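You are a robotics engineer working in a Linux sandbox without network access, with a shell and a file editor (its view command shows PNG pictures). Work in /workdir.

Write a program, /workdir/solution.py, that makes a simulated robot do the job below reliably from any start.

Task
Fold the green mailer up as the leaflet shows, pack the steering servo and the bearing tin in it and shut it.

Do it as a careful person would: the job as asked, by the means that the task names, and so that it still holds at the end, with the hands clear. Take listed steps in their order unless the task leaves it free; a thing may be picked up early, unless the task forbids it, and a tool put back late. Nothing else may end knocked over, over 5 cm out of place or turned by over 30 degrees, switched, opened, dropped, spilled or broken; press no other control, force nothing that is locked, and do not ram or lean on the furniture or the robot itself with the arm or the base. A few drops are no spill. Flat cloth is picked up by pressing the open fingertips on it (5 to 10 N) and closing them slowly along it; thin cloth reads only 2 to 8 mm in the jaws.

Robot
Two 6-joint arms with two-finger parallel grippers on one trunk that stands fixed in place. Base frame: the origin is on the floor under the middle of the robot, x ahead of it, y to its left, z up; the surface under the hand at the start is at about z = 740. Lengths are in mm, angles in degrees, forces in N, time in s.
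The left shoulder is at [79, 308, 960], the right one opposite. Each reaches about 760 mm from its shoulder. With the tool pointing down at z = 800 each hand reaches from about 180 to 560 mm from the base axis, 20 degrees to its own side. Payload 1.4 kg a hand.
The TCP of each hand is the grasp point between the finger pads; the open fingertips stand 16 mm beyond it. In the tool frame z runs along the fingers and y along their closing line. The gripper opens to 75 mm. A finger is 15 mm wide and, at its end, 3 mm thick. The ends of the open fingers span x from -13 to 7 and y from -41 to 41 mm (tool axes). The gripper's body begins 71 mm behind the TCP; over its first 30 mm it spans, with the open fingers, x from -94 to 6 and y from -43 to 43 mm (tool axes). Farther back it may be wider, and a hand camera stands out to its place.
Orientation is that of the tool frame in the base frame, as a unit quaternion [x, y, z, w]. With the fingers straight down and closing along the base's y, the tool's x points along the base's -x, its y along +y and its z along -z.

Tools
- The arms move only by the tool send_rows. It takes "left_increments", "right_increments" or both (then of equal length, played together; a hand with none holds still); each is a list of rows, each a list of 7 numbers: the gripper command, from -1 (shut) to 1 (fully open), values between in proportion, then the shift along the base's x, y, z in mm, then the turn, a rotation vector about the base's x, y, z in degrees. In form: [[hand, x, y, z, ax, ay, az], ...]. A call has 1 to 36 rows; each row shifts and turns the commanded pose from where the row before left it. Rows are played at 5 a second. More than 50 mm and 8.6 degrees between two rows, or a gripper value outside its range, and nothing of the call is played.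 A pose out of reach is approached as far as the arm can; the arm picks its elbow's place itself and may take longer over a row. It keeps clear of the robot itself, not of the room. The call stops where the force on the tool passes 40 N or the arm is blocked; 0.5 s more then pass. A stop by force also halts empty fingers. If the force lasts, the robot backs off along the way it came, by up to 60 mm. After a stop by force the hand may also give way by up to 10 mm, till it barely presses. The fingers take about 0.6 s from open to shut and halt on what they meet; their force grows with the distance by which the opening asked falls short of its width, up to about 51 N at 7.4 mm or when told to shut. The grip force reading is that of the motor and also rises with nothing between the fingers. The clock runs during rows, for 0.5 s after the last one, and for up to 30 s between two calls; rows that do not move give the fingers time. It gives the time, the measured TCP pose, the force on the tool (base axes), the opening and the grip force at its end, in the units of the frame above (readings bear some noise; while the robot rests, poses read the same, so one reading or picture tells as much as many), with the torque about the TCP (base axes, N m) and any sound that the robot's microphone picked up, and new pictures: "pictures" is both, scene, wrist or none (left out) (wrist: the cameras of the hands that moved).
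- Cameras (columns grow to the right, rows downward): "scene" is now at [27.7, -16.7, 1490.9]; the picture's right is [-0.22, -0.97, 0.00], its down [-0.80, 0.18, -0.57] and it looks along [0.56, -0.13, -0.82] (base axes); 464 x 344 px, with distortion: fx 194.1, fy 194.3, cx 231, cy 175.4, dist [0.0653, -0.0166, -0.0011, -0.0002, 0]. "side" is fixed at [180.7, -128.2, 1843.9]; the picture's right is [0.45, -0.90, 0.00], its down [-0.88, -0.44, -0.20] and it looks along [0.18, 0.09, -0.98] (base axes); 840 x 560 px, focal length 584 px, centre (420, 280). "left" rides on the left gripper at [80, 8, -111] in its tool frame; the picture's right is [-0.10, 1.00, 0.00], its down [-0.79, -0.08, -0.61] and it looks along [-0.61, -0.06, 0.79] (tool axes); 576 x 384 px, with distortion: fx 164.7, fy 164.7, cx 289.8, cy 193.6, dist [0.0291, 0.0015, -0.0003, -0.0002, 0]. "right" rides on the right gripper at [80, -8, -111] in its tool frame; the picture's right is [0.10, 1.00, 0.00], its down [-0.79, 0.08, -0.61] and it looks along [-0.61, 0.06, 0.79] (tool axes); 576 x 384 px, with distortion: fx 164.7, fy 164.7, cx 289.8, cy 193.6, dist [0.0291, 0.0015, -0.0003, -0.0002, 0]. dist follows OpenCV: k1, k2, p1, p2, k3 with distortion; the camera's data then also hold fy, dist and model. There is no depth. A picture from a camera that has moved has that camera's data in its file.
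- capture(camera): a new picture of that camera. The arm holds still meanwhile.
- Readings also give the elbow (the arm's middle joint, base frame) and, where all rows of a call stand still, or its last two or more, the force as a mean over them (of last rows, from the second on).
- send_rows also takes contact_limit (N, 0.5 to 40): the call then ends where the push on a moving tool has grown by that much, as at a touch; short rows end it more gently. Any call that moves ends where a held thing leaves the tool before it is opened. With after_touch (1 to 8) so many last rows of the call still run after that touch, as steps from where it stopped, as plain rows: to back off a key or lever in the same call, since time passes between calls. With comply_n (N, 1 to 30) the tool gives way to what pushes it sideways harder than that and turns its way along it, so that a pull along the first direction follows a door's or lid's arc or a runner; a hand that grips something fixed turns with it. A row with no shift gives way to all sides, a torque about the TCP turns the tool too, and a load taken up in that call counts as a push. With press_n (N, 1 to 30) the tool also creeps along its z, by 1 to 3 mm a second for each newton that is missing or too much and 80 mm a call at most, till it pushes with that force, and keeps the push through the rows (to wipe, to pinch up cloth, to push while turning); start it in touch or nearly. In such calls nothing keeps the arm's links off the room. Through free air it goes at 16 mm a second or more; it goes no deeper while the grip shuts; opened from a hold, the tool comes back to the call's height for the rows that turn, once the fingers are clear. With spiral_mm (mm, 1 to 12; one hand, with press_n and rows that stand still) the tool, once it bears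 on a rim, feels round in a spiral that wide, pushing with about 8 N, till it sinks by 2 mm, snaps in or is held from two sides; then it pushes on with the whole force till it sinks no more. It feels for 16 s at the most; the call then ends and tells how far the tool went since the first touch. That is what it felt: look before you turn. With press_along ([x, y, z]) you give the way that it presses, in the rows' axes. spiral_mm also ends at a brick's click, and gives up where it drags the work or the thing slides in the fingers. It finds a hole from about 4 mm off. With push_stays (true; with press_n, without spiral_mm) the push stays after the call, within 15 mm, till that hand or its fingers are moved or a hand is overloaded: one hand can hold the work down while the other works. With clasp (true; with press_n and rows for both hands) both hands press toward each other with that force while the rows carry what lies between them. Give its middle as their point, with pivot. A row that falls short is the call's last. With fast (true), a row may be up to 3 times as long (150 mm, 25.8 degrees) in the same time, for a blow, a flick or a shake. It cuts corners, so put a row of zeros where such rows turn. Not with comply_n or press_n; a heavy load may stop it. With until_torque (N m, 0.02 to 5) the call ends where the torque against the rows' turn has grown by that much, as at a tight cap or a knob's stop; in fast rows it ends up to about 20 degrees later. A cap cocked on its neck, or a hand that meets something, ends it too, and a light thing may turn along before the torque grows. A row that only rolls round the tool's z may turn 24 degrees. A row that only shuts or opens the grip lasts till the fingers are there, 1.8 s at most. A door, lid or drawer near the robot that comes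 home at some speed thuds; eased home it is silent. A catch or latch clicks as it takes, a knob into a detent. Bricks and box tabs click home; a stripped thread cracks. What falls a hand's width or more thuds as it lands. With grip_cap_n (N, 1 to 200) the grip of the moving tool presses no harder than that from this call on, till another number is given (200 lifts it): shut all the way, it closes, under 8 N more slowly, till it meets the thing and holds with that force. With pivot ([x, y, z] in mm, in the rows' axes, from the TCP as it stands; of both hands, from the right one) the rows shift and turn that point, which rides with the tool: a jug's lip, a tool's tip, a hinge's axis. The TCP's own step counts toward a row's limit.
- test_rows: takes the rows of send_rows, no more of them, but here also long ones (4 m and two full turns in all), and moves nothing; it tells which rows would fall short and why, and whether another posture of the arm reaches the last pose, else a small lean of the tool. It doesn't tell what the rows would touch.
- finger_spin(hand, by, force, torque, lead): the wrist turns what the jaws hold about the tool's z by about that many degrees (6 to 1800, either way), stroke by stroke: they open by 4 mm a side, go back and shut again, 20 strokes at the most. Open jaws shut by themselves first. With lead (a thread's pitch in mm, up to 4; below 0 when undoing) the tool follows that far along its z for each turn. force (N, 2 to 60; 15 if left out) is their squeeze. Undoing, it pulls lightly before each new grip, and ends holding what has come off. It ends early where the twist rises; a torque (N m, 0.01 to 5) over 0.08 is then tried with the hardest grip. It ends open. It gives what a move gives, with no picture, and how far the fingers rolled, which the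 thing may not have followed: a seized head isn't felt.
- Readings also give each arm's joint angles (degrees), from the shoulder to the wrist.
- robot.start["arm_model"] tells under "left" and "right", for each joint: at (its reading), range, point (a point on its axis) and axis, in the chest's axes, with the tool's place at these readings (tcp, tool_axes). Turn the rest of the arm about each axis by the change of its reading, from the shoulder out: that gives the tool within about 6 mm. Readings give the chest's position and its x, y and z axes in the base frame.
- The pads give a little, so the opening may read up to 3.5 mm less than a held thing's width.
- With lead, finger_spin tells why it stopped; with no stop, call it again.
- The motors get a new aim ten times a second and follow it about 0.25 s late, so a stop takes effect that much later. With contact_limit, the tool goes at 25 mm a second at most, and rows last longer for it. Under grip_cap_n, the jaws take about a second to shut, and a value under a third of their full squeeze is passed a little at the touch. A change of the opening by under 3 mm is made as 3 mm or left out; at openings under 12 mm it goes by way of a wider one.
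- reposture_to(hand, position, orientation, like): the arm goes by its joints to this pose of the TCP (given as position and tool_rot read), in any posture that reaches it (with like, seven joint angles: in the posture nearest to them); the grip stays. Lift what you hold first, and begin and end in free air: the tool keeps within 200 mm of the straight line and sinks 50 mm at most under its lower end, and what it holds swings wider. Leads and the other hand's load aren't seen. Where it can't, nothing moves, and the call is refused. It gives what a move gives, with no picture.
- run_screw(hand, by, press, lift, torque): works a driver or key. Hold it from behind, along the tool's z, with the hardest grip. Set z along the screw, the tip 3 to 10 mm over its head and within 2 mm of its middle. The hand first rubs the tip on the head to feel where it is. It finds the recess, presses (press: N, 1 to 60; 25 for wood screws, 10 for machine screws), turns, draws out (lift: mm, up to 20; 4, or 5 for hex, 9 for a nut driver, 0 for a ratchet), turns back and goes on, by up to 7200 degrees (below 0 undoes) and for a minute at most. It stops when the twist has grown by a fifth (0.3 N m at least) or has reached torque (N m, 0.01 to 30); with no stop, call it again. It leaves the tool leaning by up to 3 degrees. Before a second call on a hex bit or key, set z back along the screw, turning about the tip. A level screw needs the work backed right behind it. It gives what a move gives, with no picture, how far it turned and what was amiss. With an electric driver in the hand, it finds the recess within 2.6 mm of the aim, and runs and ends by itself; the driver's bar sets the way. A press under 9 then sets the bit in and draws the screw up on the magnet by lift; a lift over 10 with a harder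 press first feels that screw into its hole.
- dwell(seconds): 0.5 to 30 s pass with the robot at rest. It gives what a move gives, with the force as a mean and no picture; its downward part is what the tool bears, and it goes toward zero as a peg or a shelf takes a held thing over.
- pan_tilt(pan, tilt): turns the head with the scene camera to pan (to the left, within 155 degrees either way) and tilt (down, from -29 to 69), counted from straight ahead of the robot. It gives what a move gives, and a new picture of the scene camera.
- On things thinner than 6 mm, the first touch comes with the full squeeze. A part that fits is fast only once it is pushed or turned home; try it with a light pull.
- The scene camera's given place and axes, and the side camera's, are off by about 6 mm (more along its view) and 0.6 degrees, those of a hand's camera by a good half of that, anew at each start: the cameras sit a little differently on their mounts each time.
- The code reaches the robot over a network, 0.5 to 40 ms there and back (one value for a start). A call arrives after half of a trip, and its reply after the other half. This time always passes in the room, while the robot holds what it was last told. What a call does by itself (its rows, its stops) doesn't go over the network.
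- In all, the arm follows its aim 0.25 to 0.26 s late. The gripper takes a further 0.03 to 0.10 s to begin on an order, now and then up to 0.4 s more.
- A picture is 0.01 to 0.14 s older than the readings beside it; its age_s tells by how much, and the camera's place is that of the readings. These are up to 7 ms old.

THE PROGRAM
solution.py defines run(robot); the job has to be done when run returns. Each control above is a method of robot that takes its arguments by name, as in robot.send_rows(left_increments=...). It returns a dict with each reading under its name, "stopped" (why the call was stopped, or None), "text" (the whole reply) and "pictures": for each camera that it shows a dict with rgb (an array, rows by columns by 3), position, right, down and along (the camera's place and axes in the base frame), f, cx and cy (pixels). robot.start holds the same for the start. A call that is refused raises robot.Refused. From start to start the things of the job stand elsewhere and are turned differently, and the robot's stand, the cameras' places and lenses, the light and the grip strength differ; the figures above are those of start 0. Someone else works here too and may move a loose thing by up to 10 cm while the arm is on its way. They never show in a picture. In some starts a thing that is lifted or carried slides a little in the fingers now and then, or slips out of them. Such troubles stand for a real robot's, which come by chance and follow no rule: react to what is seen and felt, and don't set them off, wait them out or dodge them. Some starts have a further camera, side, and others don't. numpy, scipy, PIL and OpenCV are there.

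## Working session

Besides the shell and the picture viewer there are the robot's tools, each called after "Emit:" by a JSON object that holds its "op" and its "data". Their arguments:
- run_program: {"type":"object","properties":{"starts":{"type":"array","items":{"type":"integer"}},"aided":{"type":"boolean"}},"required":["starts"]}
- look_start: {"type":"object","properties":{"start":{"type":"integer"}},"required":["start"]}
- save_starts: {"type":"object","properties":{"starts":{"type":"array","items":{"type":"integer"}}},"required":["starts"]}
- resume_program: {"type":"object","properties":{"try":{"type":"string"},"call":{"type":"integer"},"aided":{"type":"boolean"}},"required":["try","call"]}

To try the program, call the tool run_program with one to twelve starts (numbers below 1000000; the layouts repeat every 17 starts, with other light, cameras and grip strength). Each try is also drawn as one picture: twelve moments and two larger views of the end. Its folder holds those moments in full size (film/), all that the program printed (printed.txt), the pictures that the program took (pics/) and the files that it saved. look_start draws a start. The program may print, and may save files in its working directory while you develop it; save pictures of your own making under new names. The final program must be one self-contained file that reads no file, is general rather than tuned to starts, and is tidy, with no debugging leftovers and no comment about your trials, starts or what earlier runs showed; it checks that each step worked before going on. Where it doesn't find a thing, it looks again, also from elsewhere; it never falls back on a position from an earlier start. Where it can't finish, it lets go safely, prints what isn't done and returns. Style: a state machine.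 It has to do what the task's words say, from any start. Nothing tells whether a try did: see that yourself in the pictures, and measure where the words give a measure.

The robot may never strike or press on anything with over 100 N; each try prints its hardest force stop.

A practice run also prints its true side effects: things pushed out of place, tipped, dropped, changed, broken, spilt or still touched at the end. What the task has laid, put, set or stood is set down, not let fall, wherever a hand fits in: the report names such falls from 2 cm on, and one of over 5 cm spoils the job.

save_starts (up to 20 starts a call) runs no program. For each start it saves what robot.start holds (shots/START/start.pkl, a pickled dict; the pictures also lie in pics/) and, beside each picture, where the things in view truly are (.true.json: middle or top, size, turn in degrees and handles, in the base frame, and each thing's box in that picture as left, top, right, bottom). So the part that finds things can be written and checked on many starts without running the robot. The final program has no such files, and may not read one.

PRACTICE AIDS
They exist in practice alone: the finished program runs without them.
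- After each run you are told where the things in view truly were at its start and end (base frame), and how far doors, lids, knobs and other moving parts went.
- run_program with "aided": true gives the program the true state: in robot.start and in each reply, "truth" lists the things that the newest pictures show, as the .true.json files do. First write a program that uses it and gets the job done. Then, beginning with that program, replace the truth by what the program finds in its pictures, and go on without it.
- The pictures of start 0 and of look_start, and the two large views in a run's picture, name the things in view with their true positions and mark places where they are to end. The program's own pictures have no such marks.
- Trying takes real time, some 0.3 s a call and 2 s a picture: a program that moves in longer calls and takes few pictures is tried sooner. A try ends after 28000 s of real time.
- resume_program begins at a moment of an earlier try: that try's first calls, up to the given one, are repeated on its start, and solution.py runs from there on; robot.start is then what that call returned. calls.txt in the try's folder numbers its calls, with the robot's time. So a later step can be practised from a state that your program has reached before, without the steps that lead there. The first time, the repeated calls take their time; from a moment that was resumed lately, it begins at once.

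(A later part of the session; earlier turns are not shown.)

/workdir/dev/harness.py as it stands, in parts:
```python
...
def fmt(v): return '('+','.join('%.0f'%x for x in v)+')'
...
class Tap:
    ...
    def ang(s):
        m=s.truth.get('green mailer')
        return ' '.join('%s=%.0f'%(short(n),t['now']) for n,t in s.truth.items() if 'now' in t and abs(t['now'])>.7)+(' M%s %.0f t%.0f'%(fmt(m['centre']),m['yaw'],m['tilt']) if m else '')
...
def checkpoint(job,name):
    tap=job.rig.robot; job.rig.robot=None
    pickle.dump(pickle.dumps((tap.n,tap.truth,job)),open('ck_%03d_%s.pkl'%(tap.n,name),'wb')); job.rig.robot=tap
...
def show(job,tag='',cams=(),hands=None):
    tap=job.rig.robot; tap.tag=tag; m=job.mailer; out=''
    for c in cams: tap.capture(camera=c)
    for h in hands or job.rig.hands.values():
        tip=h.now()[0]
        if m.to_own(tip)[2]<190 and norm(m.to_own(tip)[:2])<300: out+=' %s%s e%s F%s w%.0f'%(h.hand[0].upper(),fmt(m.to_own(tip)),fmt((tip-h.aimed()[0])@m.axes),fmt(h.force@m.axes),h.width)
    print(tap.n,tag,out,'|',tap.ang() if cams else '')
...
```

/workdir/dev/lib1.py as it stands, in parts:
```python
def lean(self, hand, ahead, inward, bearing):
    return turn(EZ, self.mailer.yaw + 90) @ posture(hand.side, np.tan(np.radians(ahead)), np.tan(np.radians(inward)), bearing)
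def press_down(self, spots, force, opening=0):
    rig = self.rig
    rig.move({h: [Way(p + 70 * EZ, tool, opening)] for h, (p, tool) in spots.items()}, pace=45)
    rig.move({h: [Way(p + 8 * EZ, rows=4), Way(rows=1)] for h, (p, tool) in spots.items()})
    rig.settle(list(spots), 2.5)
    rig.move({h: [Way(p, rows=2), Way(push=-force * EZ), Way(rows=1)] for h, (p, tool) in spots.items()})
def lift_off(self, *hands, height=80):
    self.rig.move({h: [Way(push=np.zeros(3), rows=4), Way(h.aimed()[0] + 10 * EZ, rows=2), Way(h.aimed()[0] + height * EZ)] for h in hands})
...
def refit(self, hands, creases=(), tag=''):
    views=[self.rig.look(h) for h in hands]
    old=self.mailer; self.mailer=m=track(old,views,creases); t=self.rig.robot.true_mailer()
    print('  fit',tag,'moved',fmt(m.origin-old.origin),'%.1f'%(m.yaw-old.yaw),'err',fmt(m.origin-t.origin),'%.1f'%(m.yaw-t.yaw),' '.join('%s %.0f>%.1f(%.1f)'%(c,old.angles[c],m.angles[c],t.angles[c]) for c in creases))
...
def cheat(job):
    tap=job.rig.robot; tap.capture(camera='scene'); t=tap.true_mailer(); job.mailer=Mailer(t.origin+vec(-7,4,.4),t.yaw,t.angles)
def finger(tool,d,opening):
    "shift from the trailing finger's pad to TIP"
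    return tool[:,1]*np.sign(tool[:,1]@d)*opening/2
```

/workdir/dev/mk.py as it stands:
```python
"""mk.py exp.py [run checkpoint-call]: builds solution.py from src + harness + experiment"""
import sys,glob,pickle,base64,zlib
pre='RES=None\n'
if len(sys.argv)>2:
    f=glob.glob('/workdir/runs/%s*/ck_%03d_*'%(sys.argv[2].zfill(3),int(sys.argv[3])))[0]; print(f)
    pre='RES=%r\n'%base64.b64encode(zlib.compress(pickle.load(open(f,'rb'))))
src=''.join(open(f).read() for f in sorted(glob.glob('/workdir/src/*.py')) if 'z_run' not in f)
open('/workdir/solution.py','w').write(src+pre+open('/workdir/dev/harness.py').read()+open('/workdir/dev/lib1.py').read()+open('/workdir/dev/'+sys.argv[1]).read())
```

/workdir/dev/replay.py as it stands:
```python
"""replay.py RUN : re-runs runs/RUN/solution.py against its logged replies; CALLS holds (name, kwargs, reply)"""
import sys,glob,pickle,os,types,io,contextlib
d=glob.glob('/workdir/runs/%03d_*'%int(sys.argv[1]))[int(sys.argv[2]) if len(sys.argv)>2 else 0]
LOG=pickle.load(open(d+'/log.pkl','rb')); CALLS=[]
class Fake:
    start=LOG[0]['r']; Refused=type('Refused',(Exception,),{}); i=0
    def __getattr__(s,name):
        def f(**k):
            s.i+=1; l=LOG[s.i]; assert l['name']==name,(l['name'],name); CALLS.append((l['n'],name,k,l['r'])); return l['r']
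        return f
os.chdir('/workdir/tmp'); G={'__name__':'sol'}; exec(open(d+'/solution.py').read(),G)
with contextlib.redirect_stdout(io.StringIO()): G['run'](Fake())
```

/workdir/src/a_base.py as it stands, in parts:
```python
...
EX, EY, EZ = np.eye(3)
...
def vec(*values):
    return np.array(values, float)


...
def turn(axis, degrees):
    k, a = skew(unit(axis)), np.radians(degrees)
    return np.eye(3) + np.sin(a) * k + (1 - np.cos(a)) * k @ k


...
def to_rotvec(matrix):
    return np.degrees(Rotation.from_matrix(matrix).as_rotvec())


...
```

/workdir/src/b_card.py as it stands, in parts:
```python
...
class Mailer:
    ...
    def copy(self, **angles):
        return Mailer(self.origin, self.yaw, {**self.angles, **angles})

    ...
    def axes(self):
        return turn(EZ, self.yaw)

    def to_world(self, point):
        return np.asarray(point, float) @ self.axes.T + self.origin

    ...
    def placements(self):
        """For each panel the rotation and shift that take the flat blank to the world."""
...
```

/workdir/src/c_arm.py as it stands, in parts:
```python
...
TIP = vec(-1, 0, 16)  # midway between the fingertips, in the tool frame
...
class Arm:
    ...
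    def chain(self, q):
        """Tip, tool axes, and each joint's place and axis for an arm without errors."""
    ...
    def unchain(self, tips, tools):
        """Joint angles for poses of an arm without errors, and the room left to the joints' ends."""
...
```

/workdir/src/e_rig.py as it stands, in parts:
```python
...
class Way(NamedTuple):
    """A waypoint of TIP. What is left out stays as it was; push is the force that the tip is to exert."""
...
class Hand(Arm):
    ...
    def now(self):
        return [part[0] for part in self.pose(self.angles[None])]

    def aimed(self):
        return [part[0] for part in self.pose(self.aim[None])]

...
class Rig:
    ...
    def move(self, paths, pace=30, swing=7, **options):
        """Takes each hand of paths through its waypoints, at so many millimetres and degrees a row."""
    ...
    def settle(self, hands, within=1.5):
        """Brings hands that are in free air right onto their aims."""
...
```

```bash
cd /workdir
cat > dev/x10.py <<'E'
def experiment(job):
    rig=job.rig; L,R=job.left,job.right; tap=rig.robot
    def lag(h):
        tip,tool=[x[0] for x in h.chain(h.motors[None])[:2]]; qc=h.unchain(h.sent[0][None],h.sent[1][None])[0][0]
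        tcp=(h.sent[0]-h.sent[1]@TIP)-(tip-tool@TIP)
        return 'lag %.0f rot %.1f'%(norm(tcp),norm(to_rotvec(h.sent[1]@tool.T)))
    e=vec(65,-113,0)
    for H,n,still in((10,6,0),(10,2,1),(8,2,0),(13,6,1),(10,2,0)):
        m=job.mailer; ahead=m.axes[:,1]; print('H',H,n,still)
        press_down(job,{L:(m.to_world([35,80,3]),lean(job,L,-35,25,70))},22)
        def pose(a,tilt,out=0):
            rot=m.axes@turn(-EX,a); shift=m.to_world([0,54,1.5])-rot@vec(0,54,1.5)
            tool=lean(job,R,tilt,0,90)
            return rot@(e-out*EY)+shift+finger(tool,ahead,75),tool,rot[:,1],rot[:,2]
        def rep(t):
            tap.capture(camera='right'); tip,tool=R.now()
            print('   ',t,'e',fmt((tip-R.aimed()[0])@m.axes),'F',fmt(R.force@m.axes),lag(R),tap.ang())
        p,tool,d,_=pose(0,8,8); k=.44
        rig.move({R:[Way(p+40*EZ,tool,75)]}); rig.move({R:[Way(p+8*EZ,rows=4),Way(rows=1)]}); rig.settle([R])
        def arc(a0,a1,n):
            ws=[]
            for a in np.linspace(a0,a1,n+1)[1:]:
                p,tool,d,t=pose(a,8); ws.append(Way(p,tool,push=H*d+k*t*np.interp(a,[0,17,25,35],[0,5,5,2]),rows=1))
            rig.move({R:ws+[Way(rows=1)]*still}); rep(a1)
        try:
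            rig.move({R:[Way(p,rows=2),Way(push=vec(0,0,-3)),Way(p+8*d,push=vec(0,0,-3)+d,rows=4),Way(push=H*d-2*EZ,rows=3),Way(rows=1)],L:[Way(rows=7),Way(push=-22*EZ-.5*H*d,rows=3)]}); rep('edge')
            arc(0,5,n); arc(5,12,n); arc(12,0,n)
        except Trouble as t: print('   ',str(t)[:70])
        rig.move({R:[Way(push=0*d,rows=3),Way(pose(0,8,15)[0]+3*EZ,rows=3),Way(p+40*EZ)]}); lift_off(job,L,height=30); cheat(job)
E
python3 dev/mk.py x10.py 22 64
```

```text
/workdir/runs/022_start15/ck_064_pose1.pkl
```

Emit:
{"op": "resume_program", "data": {"try": "022_start15", "call": 64, "aided": true}}

```text
start 15: the program ran to its end; ended at 204 s after 89 calls; force stops 0; side effects: none; picture: runs/024_start15/film.png
truly, at the start (base frame, mm): green mailer middle [364.0, -44.0, 741.0], turned -73.0 degrees; steering servo middle [481.0, 223.0, 750.0], turned -75.0 degrees; green mailer inside top [367.0, -43.0, 743.0], turned -73.0 degrees; bearing tin middle [467.0, -410.0, 748.0], turned -74.0 degrees; green mailer left outer wall middle [328.0, 71.0, 741.0], turned to -0.0 degrees (shut 90.0, open 0.0); green mailer left wall top middle [318.0, 102.0, 741.0], turned to 0.0 degrees (shut 90.0, open 0.0); green mailer left inner wall middle [308.0, 133.0, 741.0], turned to 0.0 degrees (shut 90.0, open 0.0); green mailer left back ear middle [409.0, 86.0, 741.0], turned to 0.0 degrees (shut 90.0, open 0.0); green mailer left front ear middle [252.0, 37.0, 741.0], turned to -0.0 degrees (shut 90.0, open 0.0); green mailer back wall middle [443.0, -19.0, 741.0], turned to -0.0 degrees (shut 90.0, open 0.0); green mailer front wall middle [284.0, -69.0, 741.0], turned to 0.0 degrees (shut 90.0, open 0.0); green mailer left lid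 wing middle [492.0, 102.0, 741.0], turned to 0.0 degrees (shut 90.0, open 0.0); green mailer lid middle [521.0, 5.0, 741.0], turned to -0.0 degrees (shut 90.0, open 0.0); green mailer right outer wall middle [400.0, -159.0, 741.0], turned to -0.0 degrees (shut 90.0, open 0.0); green mailer right back ear middle [475.0, -126.0, 741.0], turned to 0.0 degrees (shut 90.0, open 0.0); green mailer right front ear middle [318.0, -175.0, 741.0], turned to -0.0 degrees (shut 90.0, open 0.0)
truly, at the end (base frame, mm): green mailer middle [343.0, -8.0, 742.0], turned -49.0 degrees; steering servo middle [470.0, 237.0, 750.0], turned -83.0 degrees; green mailer inside top [346.0, -6.0, 743.0], turned -49.0 degrees; bearing tin middle [467.0, -410.0, 748.0], turned -74.0 degrees; green mailer back wall middle [406.0, 47.0, 742.0], turned to -0.0 degrees (shut 90.0, open 0.0); green mailer right front ear middle [354.0, -146.0, 742.0], turned to 0.4 degrees (shut 90.0, open 0.0); green mailer front wall middle [280.0, -63.0, 742.0], turned to 1.1 degrees (shut 90.0, open 0.0); green mailer lid middle [468.0, 100.0, 742.0], turned to 0.0 degrees (shut 90.0, open 0.0); green mailer right back ear middle [478.0, -38.0, 742.0], turned to 0.1 degrees (shut 90.0, open 0.0); green mailer right lid wing middle [535.0, 25.0, 742.0], turned to 0.1 degrees (shut 90.0, open 0.0); green mailer right outer wall middle [422.0, -99.0, 742.0], turned to 0.5 degrees (shut 90.0, open 0.0); green mailer right wall top middle [444.0, -124.0, 742.0], turned to -0.0 degrees (shut 90.0, open 0.0); green mailer left back ear middle [332.0, 129.0, 742.0], turned to 0.1 degrees (shut 90.0, open 0.0); green mailer left lid wing middle [402.0, 177.0, 742.0], turned to 0.1 degrees (shut 90.0, open 0.0);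 green mailer right inner wall middle [465.0, -148.0, 742.0], turned to -0.0 degrees (shut 90.0, open 0.0); green mailer tuck flap middle [527.0, 152.0, 742.0], turned to -0.0 degrees (shut 90.0, open 0.0)
truly, parts that move: green mailer left outer wall turns from 90 (shut) to 0 (open) degrees: -0 at the start, -0 to 0.1 on the way, 0.1 at the end; green mailer left wall top turns from 90 (shut) to 0 (open) degrees: 0 at the start, 0 to 0.3 on the way, 0.3 at the end; green mailer left inner wall turns from 90 (shut) to 0 (open) degrees: 0 at the start, 0 to 0 on the way, -0 at the end; green mailer left back ear turns from 90 (shut) to 0 (open) degrees: 0 at the start, 0 to 0.1 on the way, 0.1 at the end; green mailer left front ear turns from 90 (shut) to 0 (open) degrees: -0 at the start, -0 to 0.1 on the way, 0.1 at the end; green mailer back wall turns from 90 (shut) to 0 (open) degrees: -0 at the start, -0 to 4.7 on the way, -0 at the end; green mailer front wall turns from 90 (shut) to 0 (open) degrees: 0 at the start, 0 to 1.2 on the way, 1.1 at the end; green mailer left lid wing turns from 90 (shut) to 0 (open) degrees: 0 at the start, 0 to 0.1 on the way, 0.1 at the end
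H 10 6 0
    edge e (5,-3,1) F (1,-11,1) lag 71 rot 13.3  M(344,-8,742) -49 t0
    stopped in row 6 (right hand): the arm was blocked; the commanded pose
H 10 2 1
    edge e (4,-1,2) F (2,-11,1) lag 67 rot 12.7 front=1 M(344,-8,742) -49 t0
    stopped in row 3 (right hand): the arm was blocked; the commanded pose
H 8 2 0
    edge e (2,-1,0) F (1,-10,1) lag 52 rot 9.8 front=1 M(344,-8,742) -49 t0
    stopped in row 2 (right hand): the arm was blocked; the commanded pose
H 13 6 1
    stopped in row 11 (right hand): the arm was blocked; the commanded pos
H 10 2 0
    edge e (3,-1,1) F (0,-11,2) lag 69 rot 12.9 front=1 M(343,-8,742) -49 t0
    stopped in row 2 (right hand): the arm was blocked; the commanded pose
```

```bash
cd /workdir
cat > dev/x11.py <<'E'
def experiment(job):
    rig=job.rig; L,R=job.left,job.right; tap=rig.robot
    e=vec(65,-113,0); H=10
    for crease,hy,top in(('back',80,60),('front',35,85)):
        m=job.mailer; ahead=m.axes[:,1]
        press_down(job,{L:(m.to_world([35,hy,3]),lean(job,L,-35,25,70))},20); show(job,'hold',['left'])
        if crease=='front': cheat(job); m=job.mailer
        def pose(a,out=0):
            if crease=='front': rot,shift=m.copy(front=a).placements()['front']
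            else: rot=m.axes@turn(-EX,a); shift=m.to_world([0,54,1.5])-rot@vec(0,54,1.5)
            tool=lean(job,R,np.interp(a,[0,40],[8,12]),0,90)
            return rot@(e-out*EY)+shift+finger(tool,ahead,75),tool,rot[:,1],rot[:,2]
        def rep(t):
            tap.capture(camera='right'); tip,tool=R.now()
            print('   ',t,'e',fmt((tip-R.aimed()[0])@m.axes),'F',fmt(R.force@m.axes),tap.ang())
        p,tool,d,_=pose(0,8); k=57/(59 if crease=='front' else 130)
        rig.move({R:[Way(p+40*EZ,tool,75)]}); rig.move({R:[Way(p+8*EZ,rows=4),Way(rows=1)]}); rig.settle([R]); rep('above')
        rig.move({R:[Way(p,rows=2),Way(push=vec(0,0,-3)),Way(p+8*d,push=vec(0,0,-3)+d,rows=4),Way(push=4*d-2*EZ,rows=2),Way(rows=1)],L:[Way(rows=7),Way(push=-20*EZ-.4*H*d,rows=3)]}); rep('edge')
        ws=[Way(push=H*d-2*EZ,rows=2),Way(rows=1)]
        up=np.r_[1.5,3:36:3,np.linspace(36,top,6)] if crease=='back' else np.r_[2,4:40:4,np.linspace(40,top,9)]
        for a in up:
            p,tool,d,t=pose(a); ws.append(Way(p,tool,push=H*d+k*t*np.interp(a,[0,17,25,35],[0,5,5,2]),rows=1))
        if crease=='back':
            for a in np.linspace(top,15,7): p,tool,d,t=pose(a); ws.append(Way(p,tool,push=.7*H*d,rows=1))
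        else: ws.append(Way(rows=3))
        ws+=[Way(push=0*d,rows=3),Way(p-15*d,rows=2)]
        rig.move({R:ws}); rep('off')
        rig.move({R:[Way(p-15*d+40*EZ)],L:[Way(push=-20*EZ,rows=3)]})
        lift_off(job,L,height=40); tap.capture(camera='scene'); print(tap.ang())
    cheat(job); refit(job,[L,R],['front','back'])
    checkpoint(job,'cracked')
E
python3 dev/mk.py x11.py 22 64
```

```text
/workdir/runs/022_start15/ck_064_pose1.pkl
```

Emit:
{"op": "resume_program", "data": {"try": "022_start15", "call": 64, "aided": true}}

```text
start 15: the program ran to its end; ended at 143 s after 40 calls; force stops 0; side effects: none; picture: runs/025_start15/film.png
truly, at the start (base frame, mm): green mailer middle [364.0, -44.0, 741.0], turned -73.0 degrees; steering servo middle [481.0, 223.0, 750.0], turned -75.0 degrees; green mailer inside top [367.0, -43.0, 743.0], turned -73.0 degrees; bearing tin middle [467.0, -410.0, 748.0], turned -74.0 degrees; green mailer left outer wall middle [328.0, 71.0, 741.0], turned to -0.0 degrees (shut 90.0, open 0.0); green mailer left wall top middle [318.0, 102.0, 741.0], turned to 0.0 degrees (shut 90.0, open 0.0); green mailer left inner wall middle [308.0, 133.0, 741.0], turned to 0.0 degrees (shut 90.0, open 0.0); green mailer left back ear middle [409.0, 86.0, 741.0], turned to 0.0 degrees (shut 90.0, open 0.0); green mailer left front ear middle [252.0, 37.0, 741.0], turned to -0.0 degrees (shut 90.0, open 0.0); green mailer back wall middle [443.0, -19.0, 741.0], turned to -0.0 degrees (shut 90.0, open 0.0); green mailer front wall middle [284.0, -69.0, 741.0], turned to 0.0 degrees (shut 90.0, open 0.0); green mailer left lid wing middle [492.0, 102.0, 741.0], turned to 0.0 degrees (shut 90.0, open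 0.0); green mailer lid middle [521.0, 5.0, 741.0], turned to -0.0 degrees (shut 90.0, open 0.0); green mailer right outer wall middle [400.0, -159.0, 741.0], turned to -0.0 degrees (shut 90.0, open 0.0); green mailer right back ear middle [475.0, -126.0, 741.0], turned to 0.0 degrees (shut 90.0, open 0.0); green mailer right front ear middle [318.0, -175.0, 741.0], turned to -0.0 degrees (shut 90.0, open 0.0)
truly, at the end (base frame, mm): green mailer middle [343.0, -8.0, 741.0], turned -49.0 degrees; steering servo middle [471.0, 237.0, 750.0], turned -83.0 degrees; green mailer inside top [346.0, -5.0, 743.0], turned -49.0 degrees; bearing tin middle [467.0, -410.0, 748.0], turned -74.0 degrees; green mailer back wall middle [405.0, 46.0, 748.0], turned to 12.8 degrees (shut 90.0, open 0.0); green mailer right back ear middle [477.0, -38.0, 748.0], turned to 0.1 degrees (shut 90.0, open 0.0); green mailer right outer wall middle [422.0, -99.0, 742.0], turned to 0.5 degrees (shut 90.0, open 0.0); green mailer lid middle [465.0, 99.0, 766.0], turned to -0.1 degrees (shut 90.0, open 0.0); green mailer right lid wing middle [532.0, 23.0, 766.0], turned to 0.2 degrees (shut 90.0, open 0.0); green mailer front wall middle [280.0, -63.0, 742.0], turned to 1.5 degrees (shut 90.0, open 0.0); green mailer right wall top middle [444.0, -124.0, 742.0], turned to -0.0 degrees (shut 90.0, open 0.0); green mailer left back ear middle [331.0, 129.0, 748.0], turned to 0.1 degrees (shut 90.0, open 0.0); green mailer right front ear middle [354.0, -146.0, 742.0], turned to 0.4 degrees (shut 90.0, open 0.0); green mailer left outer wall middle [263.0, 83.0, 742.0], turned to 0.5 degrees (shut 90.0, open 0.0); green mailer right inner wall middle [465.0, -148.0, 742.0], turned to -0.0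 degrees (shut 90.0, open 0.0); green mailer left lid wing middle [399.0, 175.0, 766.0], turned to 0.1 degrees (shut 90.0, open 0.0)
truly, parts that move: green mailer left outer wall turns from 90 (shut) to 0 (open) degrees: -0 at the start, -0 to 2.2 on the way, 0.5 at the end; green mailer left wall top turns from 90 (shut) to 0 (open) degrees: 0 at the start, 0 to 0.3 on the way, 0.3 at the end; green mailer left inner wall turns from 90 (shut) to 0 (open) degrees: 0 at the start, 0 to 0 on the way, -0 at the end; green mailer left back ear turns from 90 (shut) to 0 (open) degrees: 0 at the start, 0 to 0.1 on the way, 0.1 at the end; green mailer left front ear turns from 90 (shut) to 0 (open) degrees: -0 at the start, -0 to 0.1 on the way, 0.1 at the end; green mailer back wall turns from 90 (shut) to 0 (open) degrees: -0 at the start, -0 to 12.8 on the way, 12.8 at the end; green mailer front wall turns from 90 (shut) to 0 (open) degrees: 0 at the start, 0 to 1.5 on the way, 1.5 at the end; green mailer left lid wing turns from 90 (shut) to 0 (open) degrees: 0 at the start, 0 to 0.1 on the way, 0.1 at the end
69 hold  L(35,78,5) e(0,-2,2) F(1,1,21) w0 |  M(344,-8,742) -49 t0
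    above e (-0,1,-0) F (-2,-0,-3)  M(344,-8,742) -49 t0
    edge e (-0,-1,-0) F (0,-6,2)  M(344,-8,742) -49 t0
    off e (-2,3,-1) F (0,3,-1) back=11 Router=2 M(344,-8,752) -49 t11
Louter=2 back=11 Router=1 M(344,-8,752) -49 t11
87 hold  L(36,31,5) e(1,-4,2) F(-0,2,21) w0 R(64,-85,93) e(-1,0,-0) F(0,1,-2) w75 | Louter=1 back=12 M(343,-8,741) -49 t0
    above e (-0,-1,-0) F (0,-3,1) Louter=1 back=12 M(343,-8,741) -49 t0
    edge e (-0,1,0) F (-0,-5,2) Louter=1 back=12 front=1 M(343,-8,741) -49 t0
    off e (-1,4,1) F (-0,-0,-2) back=13 front=2 M(343,-8,741) -49 t0
back=13 front=2 M(343,-8,741) -49 t0
  fit  moved (0,-1,0) 0.2 err (-7,3,0) 0.2 front 2>1.0(1.5) back 13>12.5(12.8)
```

```bash
cd /workdir; ls -la . src dev runs | head -120; wc -l src/* dev/*.py
```

```text
.:
total 88
drwxr-xr-x  9 agent agent  4096 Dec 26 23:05 .
drwxr-xr-x 22 root  root   4096 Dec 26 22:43 ..
drwxr-xr-x  2 agent agent  4096 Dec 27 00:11 dev
drwxr-xr-x  2 agent agent  4096 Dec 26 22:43 pics
drwxr-xr-x 28 agent agent  4096 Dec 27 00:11 runs
drwxr-xr-x 19 agent agent  4096 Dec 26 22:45 shots
-rw-r--r--  1 agent agent 43625 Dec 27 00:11 solution.py
drwxr-xr-x  2 agent agent  4096 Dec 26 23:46 src
drwxr-xr-x  3 agent agent  4096 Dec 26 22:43 start0
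drwxr-xr-x  2 agent agent  4096 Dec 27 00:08 tmp

dev:
total 128
drwxr-xr-x 2 agent agent 4096 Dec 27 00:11 .
drwxr-xr-x 9 agent agent 4096 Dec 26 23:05 ..
-rw-r--r-- 1 agent agent  666 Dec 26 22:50 cam.py
-rw-r--r-- 1 agent agent 1093 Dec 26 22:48 e1.py
-rw-r--r-- 1 agent agent  837 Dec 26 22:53 e2.py
-rw-r--r-- 1 agent agent  728 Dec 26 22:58 e3.py
-rw-r--r-- 1 agent agent 1163 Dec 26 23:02 e4.py
-rw-r--r-- 1 agent agent 1360 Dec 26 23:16 e5.py
-rw-r--r-- 1 agent agent 5433 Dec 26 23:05 fit0.py
-rw-r--r-- 1 agent agent 2260 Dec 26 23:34 geo.py
-rw-r--r-- 1 agent agent 2935 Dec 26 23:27 harness.py
-rw-r--r-- 1 agent agent 2849 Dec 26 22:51 kin.py
-rw-r--r-- 1 agent agent 4499 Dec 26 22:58 lib0.py
-rw-r--r-- 1 agent agent 2301 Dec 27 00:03 lib1.py
-rw-r--r-- 1 agent agent  429 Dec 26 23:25 load.py
-rw-r--r-- 1 agent agent  603 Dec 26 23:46 mk.py
-rw-r--r-- 1 agent agent  943 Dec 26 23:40 plan.py
-rw-r--r-- 1 agent agent  729 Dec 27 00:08 replay.py
-rw-r--r-- 1 agent agent 1204 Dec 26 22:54 sheet.py
-rw-r--r-- 1 agent agent  817 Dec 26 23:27 x1.py
-rw-r--r-- 1 agent agent 1848 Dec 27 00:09 x10.py
-rw-r--r-- 1 agent agent 2048 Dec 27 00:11 x11.py
-rw-r--r-- 1 agent agent 1560 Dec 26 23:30 x2.py
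-rw-r--r-- 1 agent agent 1684 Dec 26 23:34 x3.py
-rw-r--r-- 1 agent agent 1212 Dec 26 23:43 x4.py
-rw-r--r-- 1 agent agent 1575 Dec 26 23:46 x5.py
-rw-r--r-- 1 agent agent 1845 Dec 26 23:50 x6.py
-rw-r--r-- 1 agent agent 1863 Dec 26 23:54 x7.py
-rw-r--r-- 1 agent agent 1894 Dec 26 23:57 x8.py
-rw-r--r-- 1 agent agent 2271 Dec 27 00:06 x9.py

runs:
total 112
drwxr-xr-x 28 agent agent 4096 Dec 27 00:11 .
drwxr-xr-x  9 agent agent 4096 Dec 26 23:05 ..
drwxr-xr-x  4 agent agent 4096 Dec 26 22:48 002_start12
drwxr-xr-x  4 agent agent 4096 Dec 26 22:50 003_start12
drwxr-xr-x  4 agent agent 4096 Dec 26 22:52 004_start15
drwxr-xr-x  4 agent agent 4096 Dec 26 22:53 005_start15
drwxr-xr-x  4 agent agent 4096 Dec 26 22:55 006_start15
drwxr-xr-x  4 agent agent 4096 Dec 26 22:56 007_start15
drwxr-xr-x  4 agent agent 4096 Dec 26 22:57 008_start15
drwxr-xr-x  4 agent agent 4096 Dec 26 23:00 009_start15
drwxr-xr-x  4 agent agent 4096 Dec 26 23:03 010_start15
drwxr-xr-x  4 agent agent 4096 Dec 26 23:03 010_start4
drwxr-xr-x  4 agent agent 4096 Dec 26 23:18 011_start15
drwxr-xr-x  4 agent agent 4096 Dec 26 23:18 011_start4
drwxr-xr-x  4 agent agent 4096 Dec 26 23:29 012_start15
drwxr-xr-x  4 agent agent 4096 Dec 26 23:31 013_start15
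drwxr-xr-x  4 agent agent 4096 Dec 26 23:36 014_start15
drwxr-xr-x  4 agent agent 4096 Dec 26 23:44 015_start15
drwxr-xr-x  4 agent agent 4096 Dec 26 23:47 016_start15
drwxr-xr-x  3 agent agent 4096 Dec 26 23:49 017_start15
drwxr-xr-x  4 agent agent 4096 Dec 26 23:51 018_start15
drwxr-xr-x  4 agent agent 4096 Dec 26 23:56 019_start15
drwxr-xr-x  4 agent agent 4096 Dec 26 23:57 020_start15
drwxr-xr-x  4 agent agent 4096 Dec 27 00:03 021_start15
drwxr-xr-x  4 agent agent 4096 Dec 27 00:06 022_start15
drwxr-xr-x  3 agent agent 4096 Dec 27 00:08 023_start15
drwxr-xr-x  4 agent agent 4096 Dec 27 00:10 024_start15
drwxr-xr-x  4 agent agent 4096 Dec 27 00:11 025_start15

src:
total 48
drwxr-xr-x 2 agent agent  4096 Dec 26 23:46 .
drwxr-xr-x 9 agent agent  4096 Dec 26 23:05 ..
-rw-r--r-- 1 agent agent  1115 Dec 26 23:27 a_base.py
-rw-r--r-- 1 agent agent  3985 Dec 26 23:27 b_card.py
-rw-r--r-- 1 agent agent  5459 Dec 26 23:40 c_arm.py
-rw-r--r-- 1 agent agent 10164 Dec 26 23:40 d_sight.py
-rw-r--r-- 1 agent agent  8136 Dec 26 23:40 e_rig.py
-rw-r--r-- 1 agent agent  2658 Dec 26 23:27 g_job.py
   49 src/a_base.py
  100 src/b_card.py
  107 src/c_arm.py
  184 src/d_sight.py
  177 src/e_rig.py
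   58 src/g_job.py
   12 dev/cam.py
   21 dev/e1.py
   15 dev/e2.py
   12 dev/e3.py
   24 dev/e4.py
   30 dev/e5.py
   80 dev/fit0.py
   35 dev/geo.py
   52 dev/harness.py
   27 dev/kin.py
   82 dev/lib0.py
   36 dev/lib1.py
    9 dev/load.py
    8 dev/mk.py
   14 dev/plan.py
   12 dev/replay.py
   24 dev/sheet.py
   13 dev/x1.py
   29 dev/x10.py
   31 dev/x11.py
   26 dev/x2.py
   24 dev/x3.py
   22 dev/x4.py
   22 dev/x5.py
   27 dev/x6.py
   30 dev/x7.py
   30 dev/x8.py
   36 dev/x9.py
 1458 total
```

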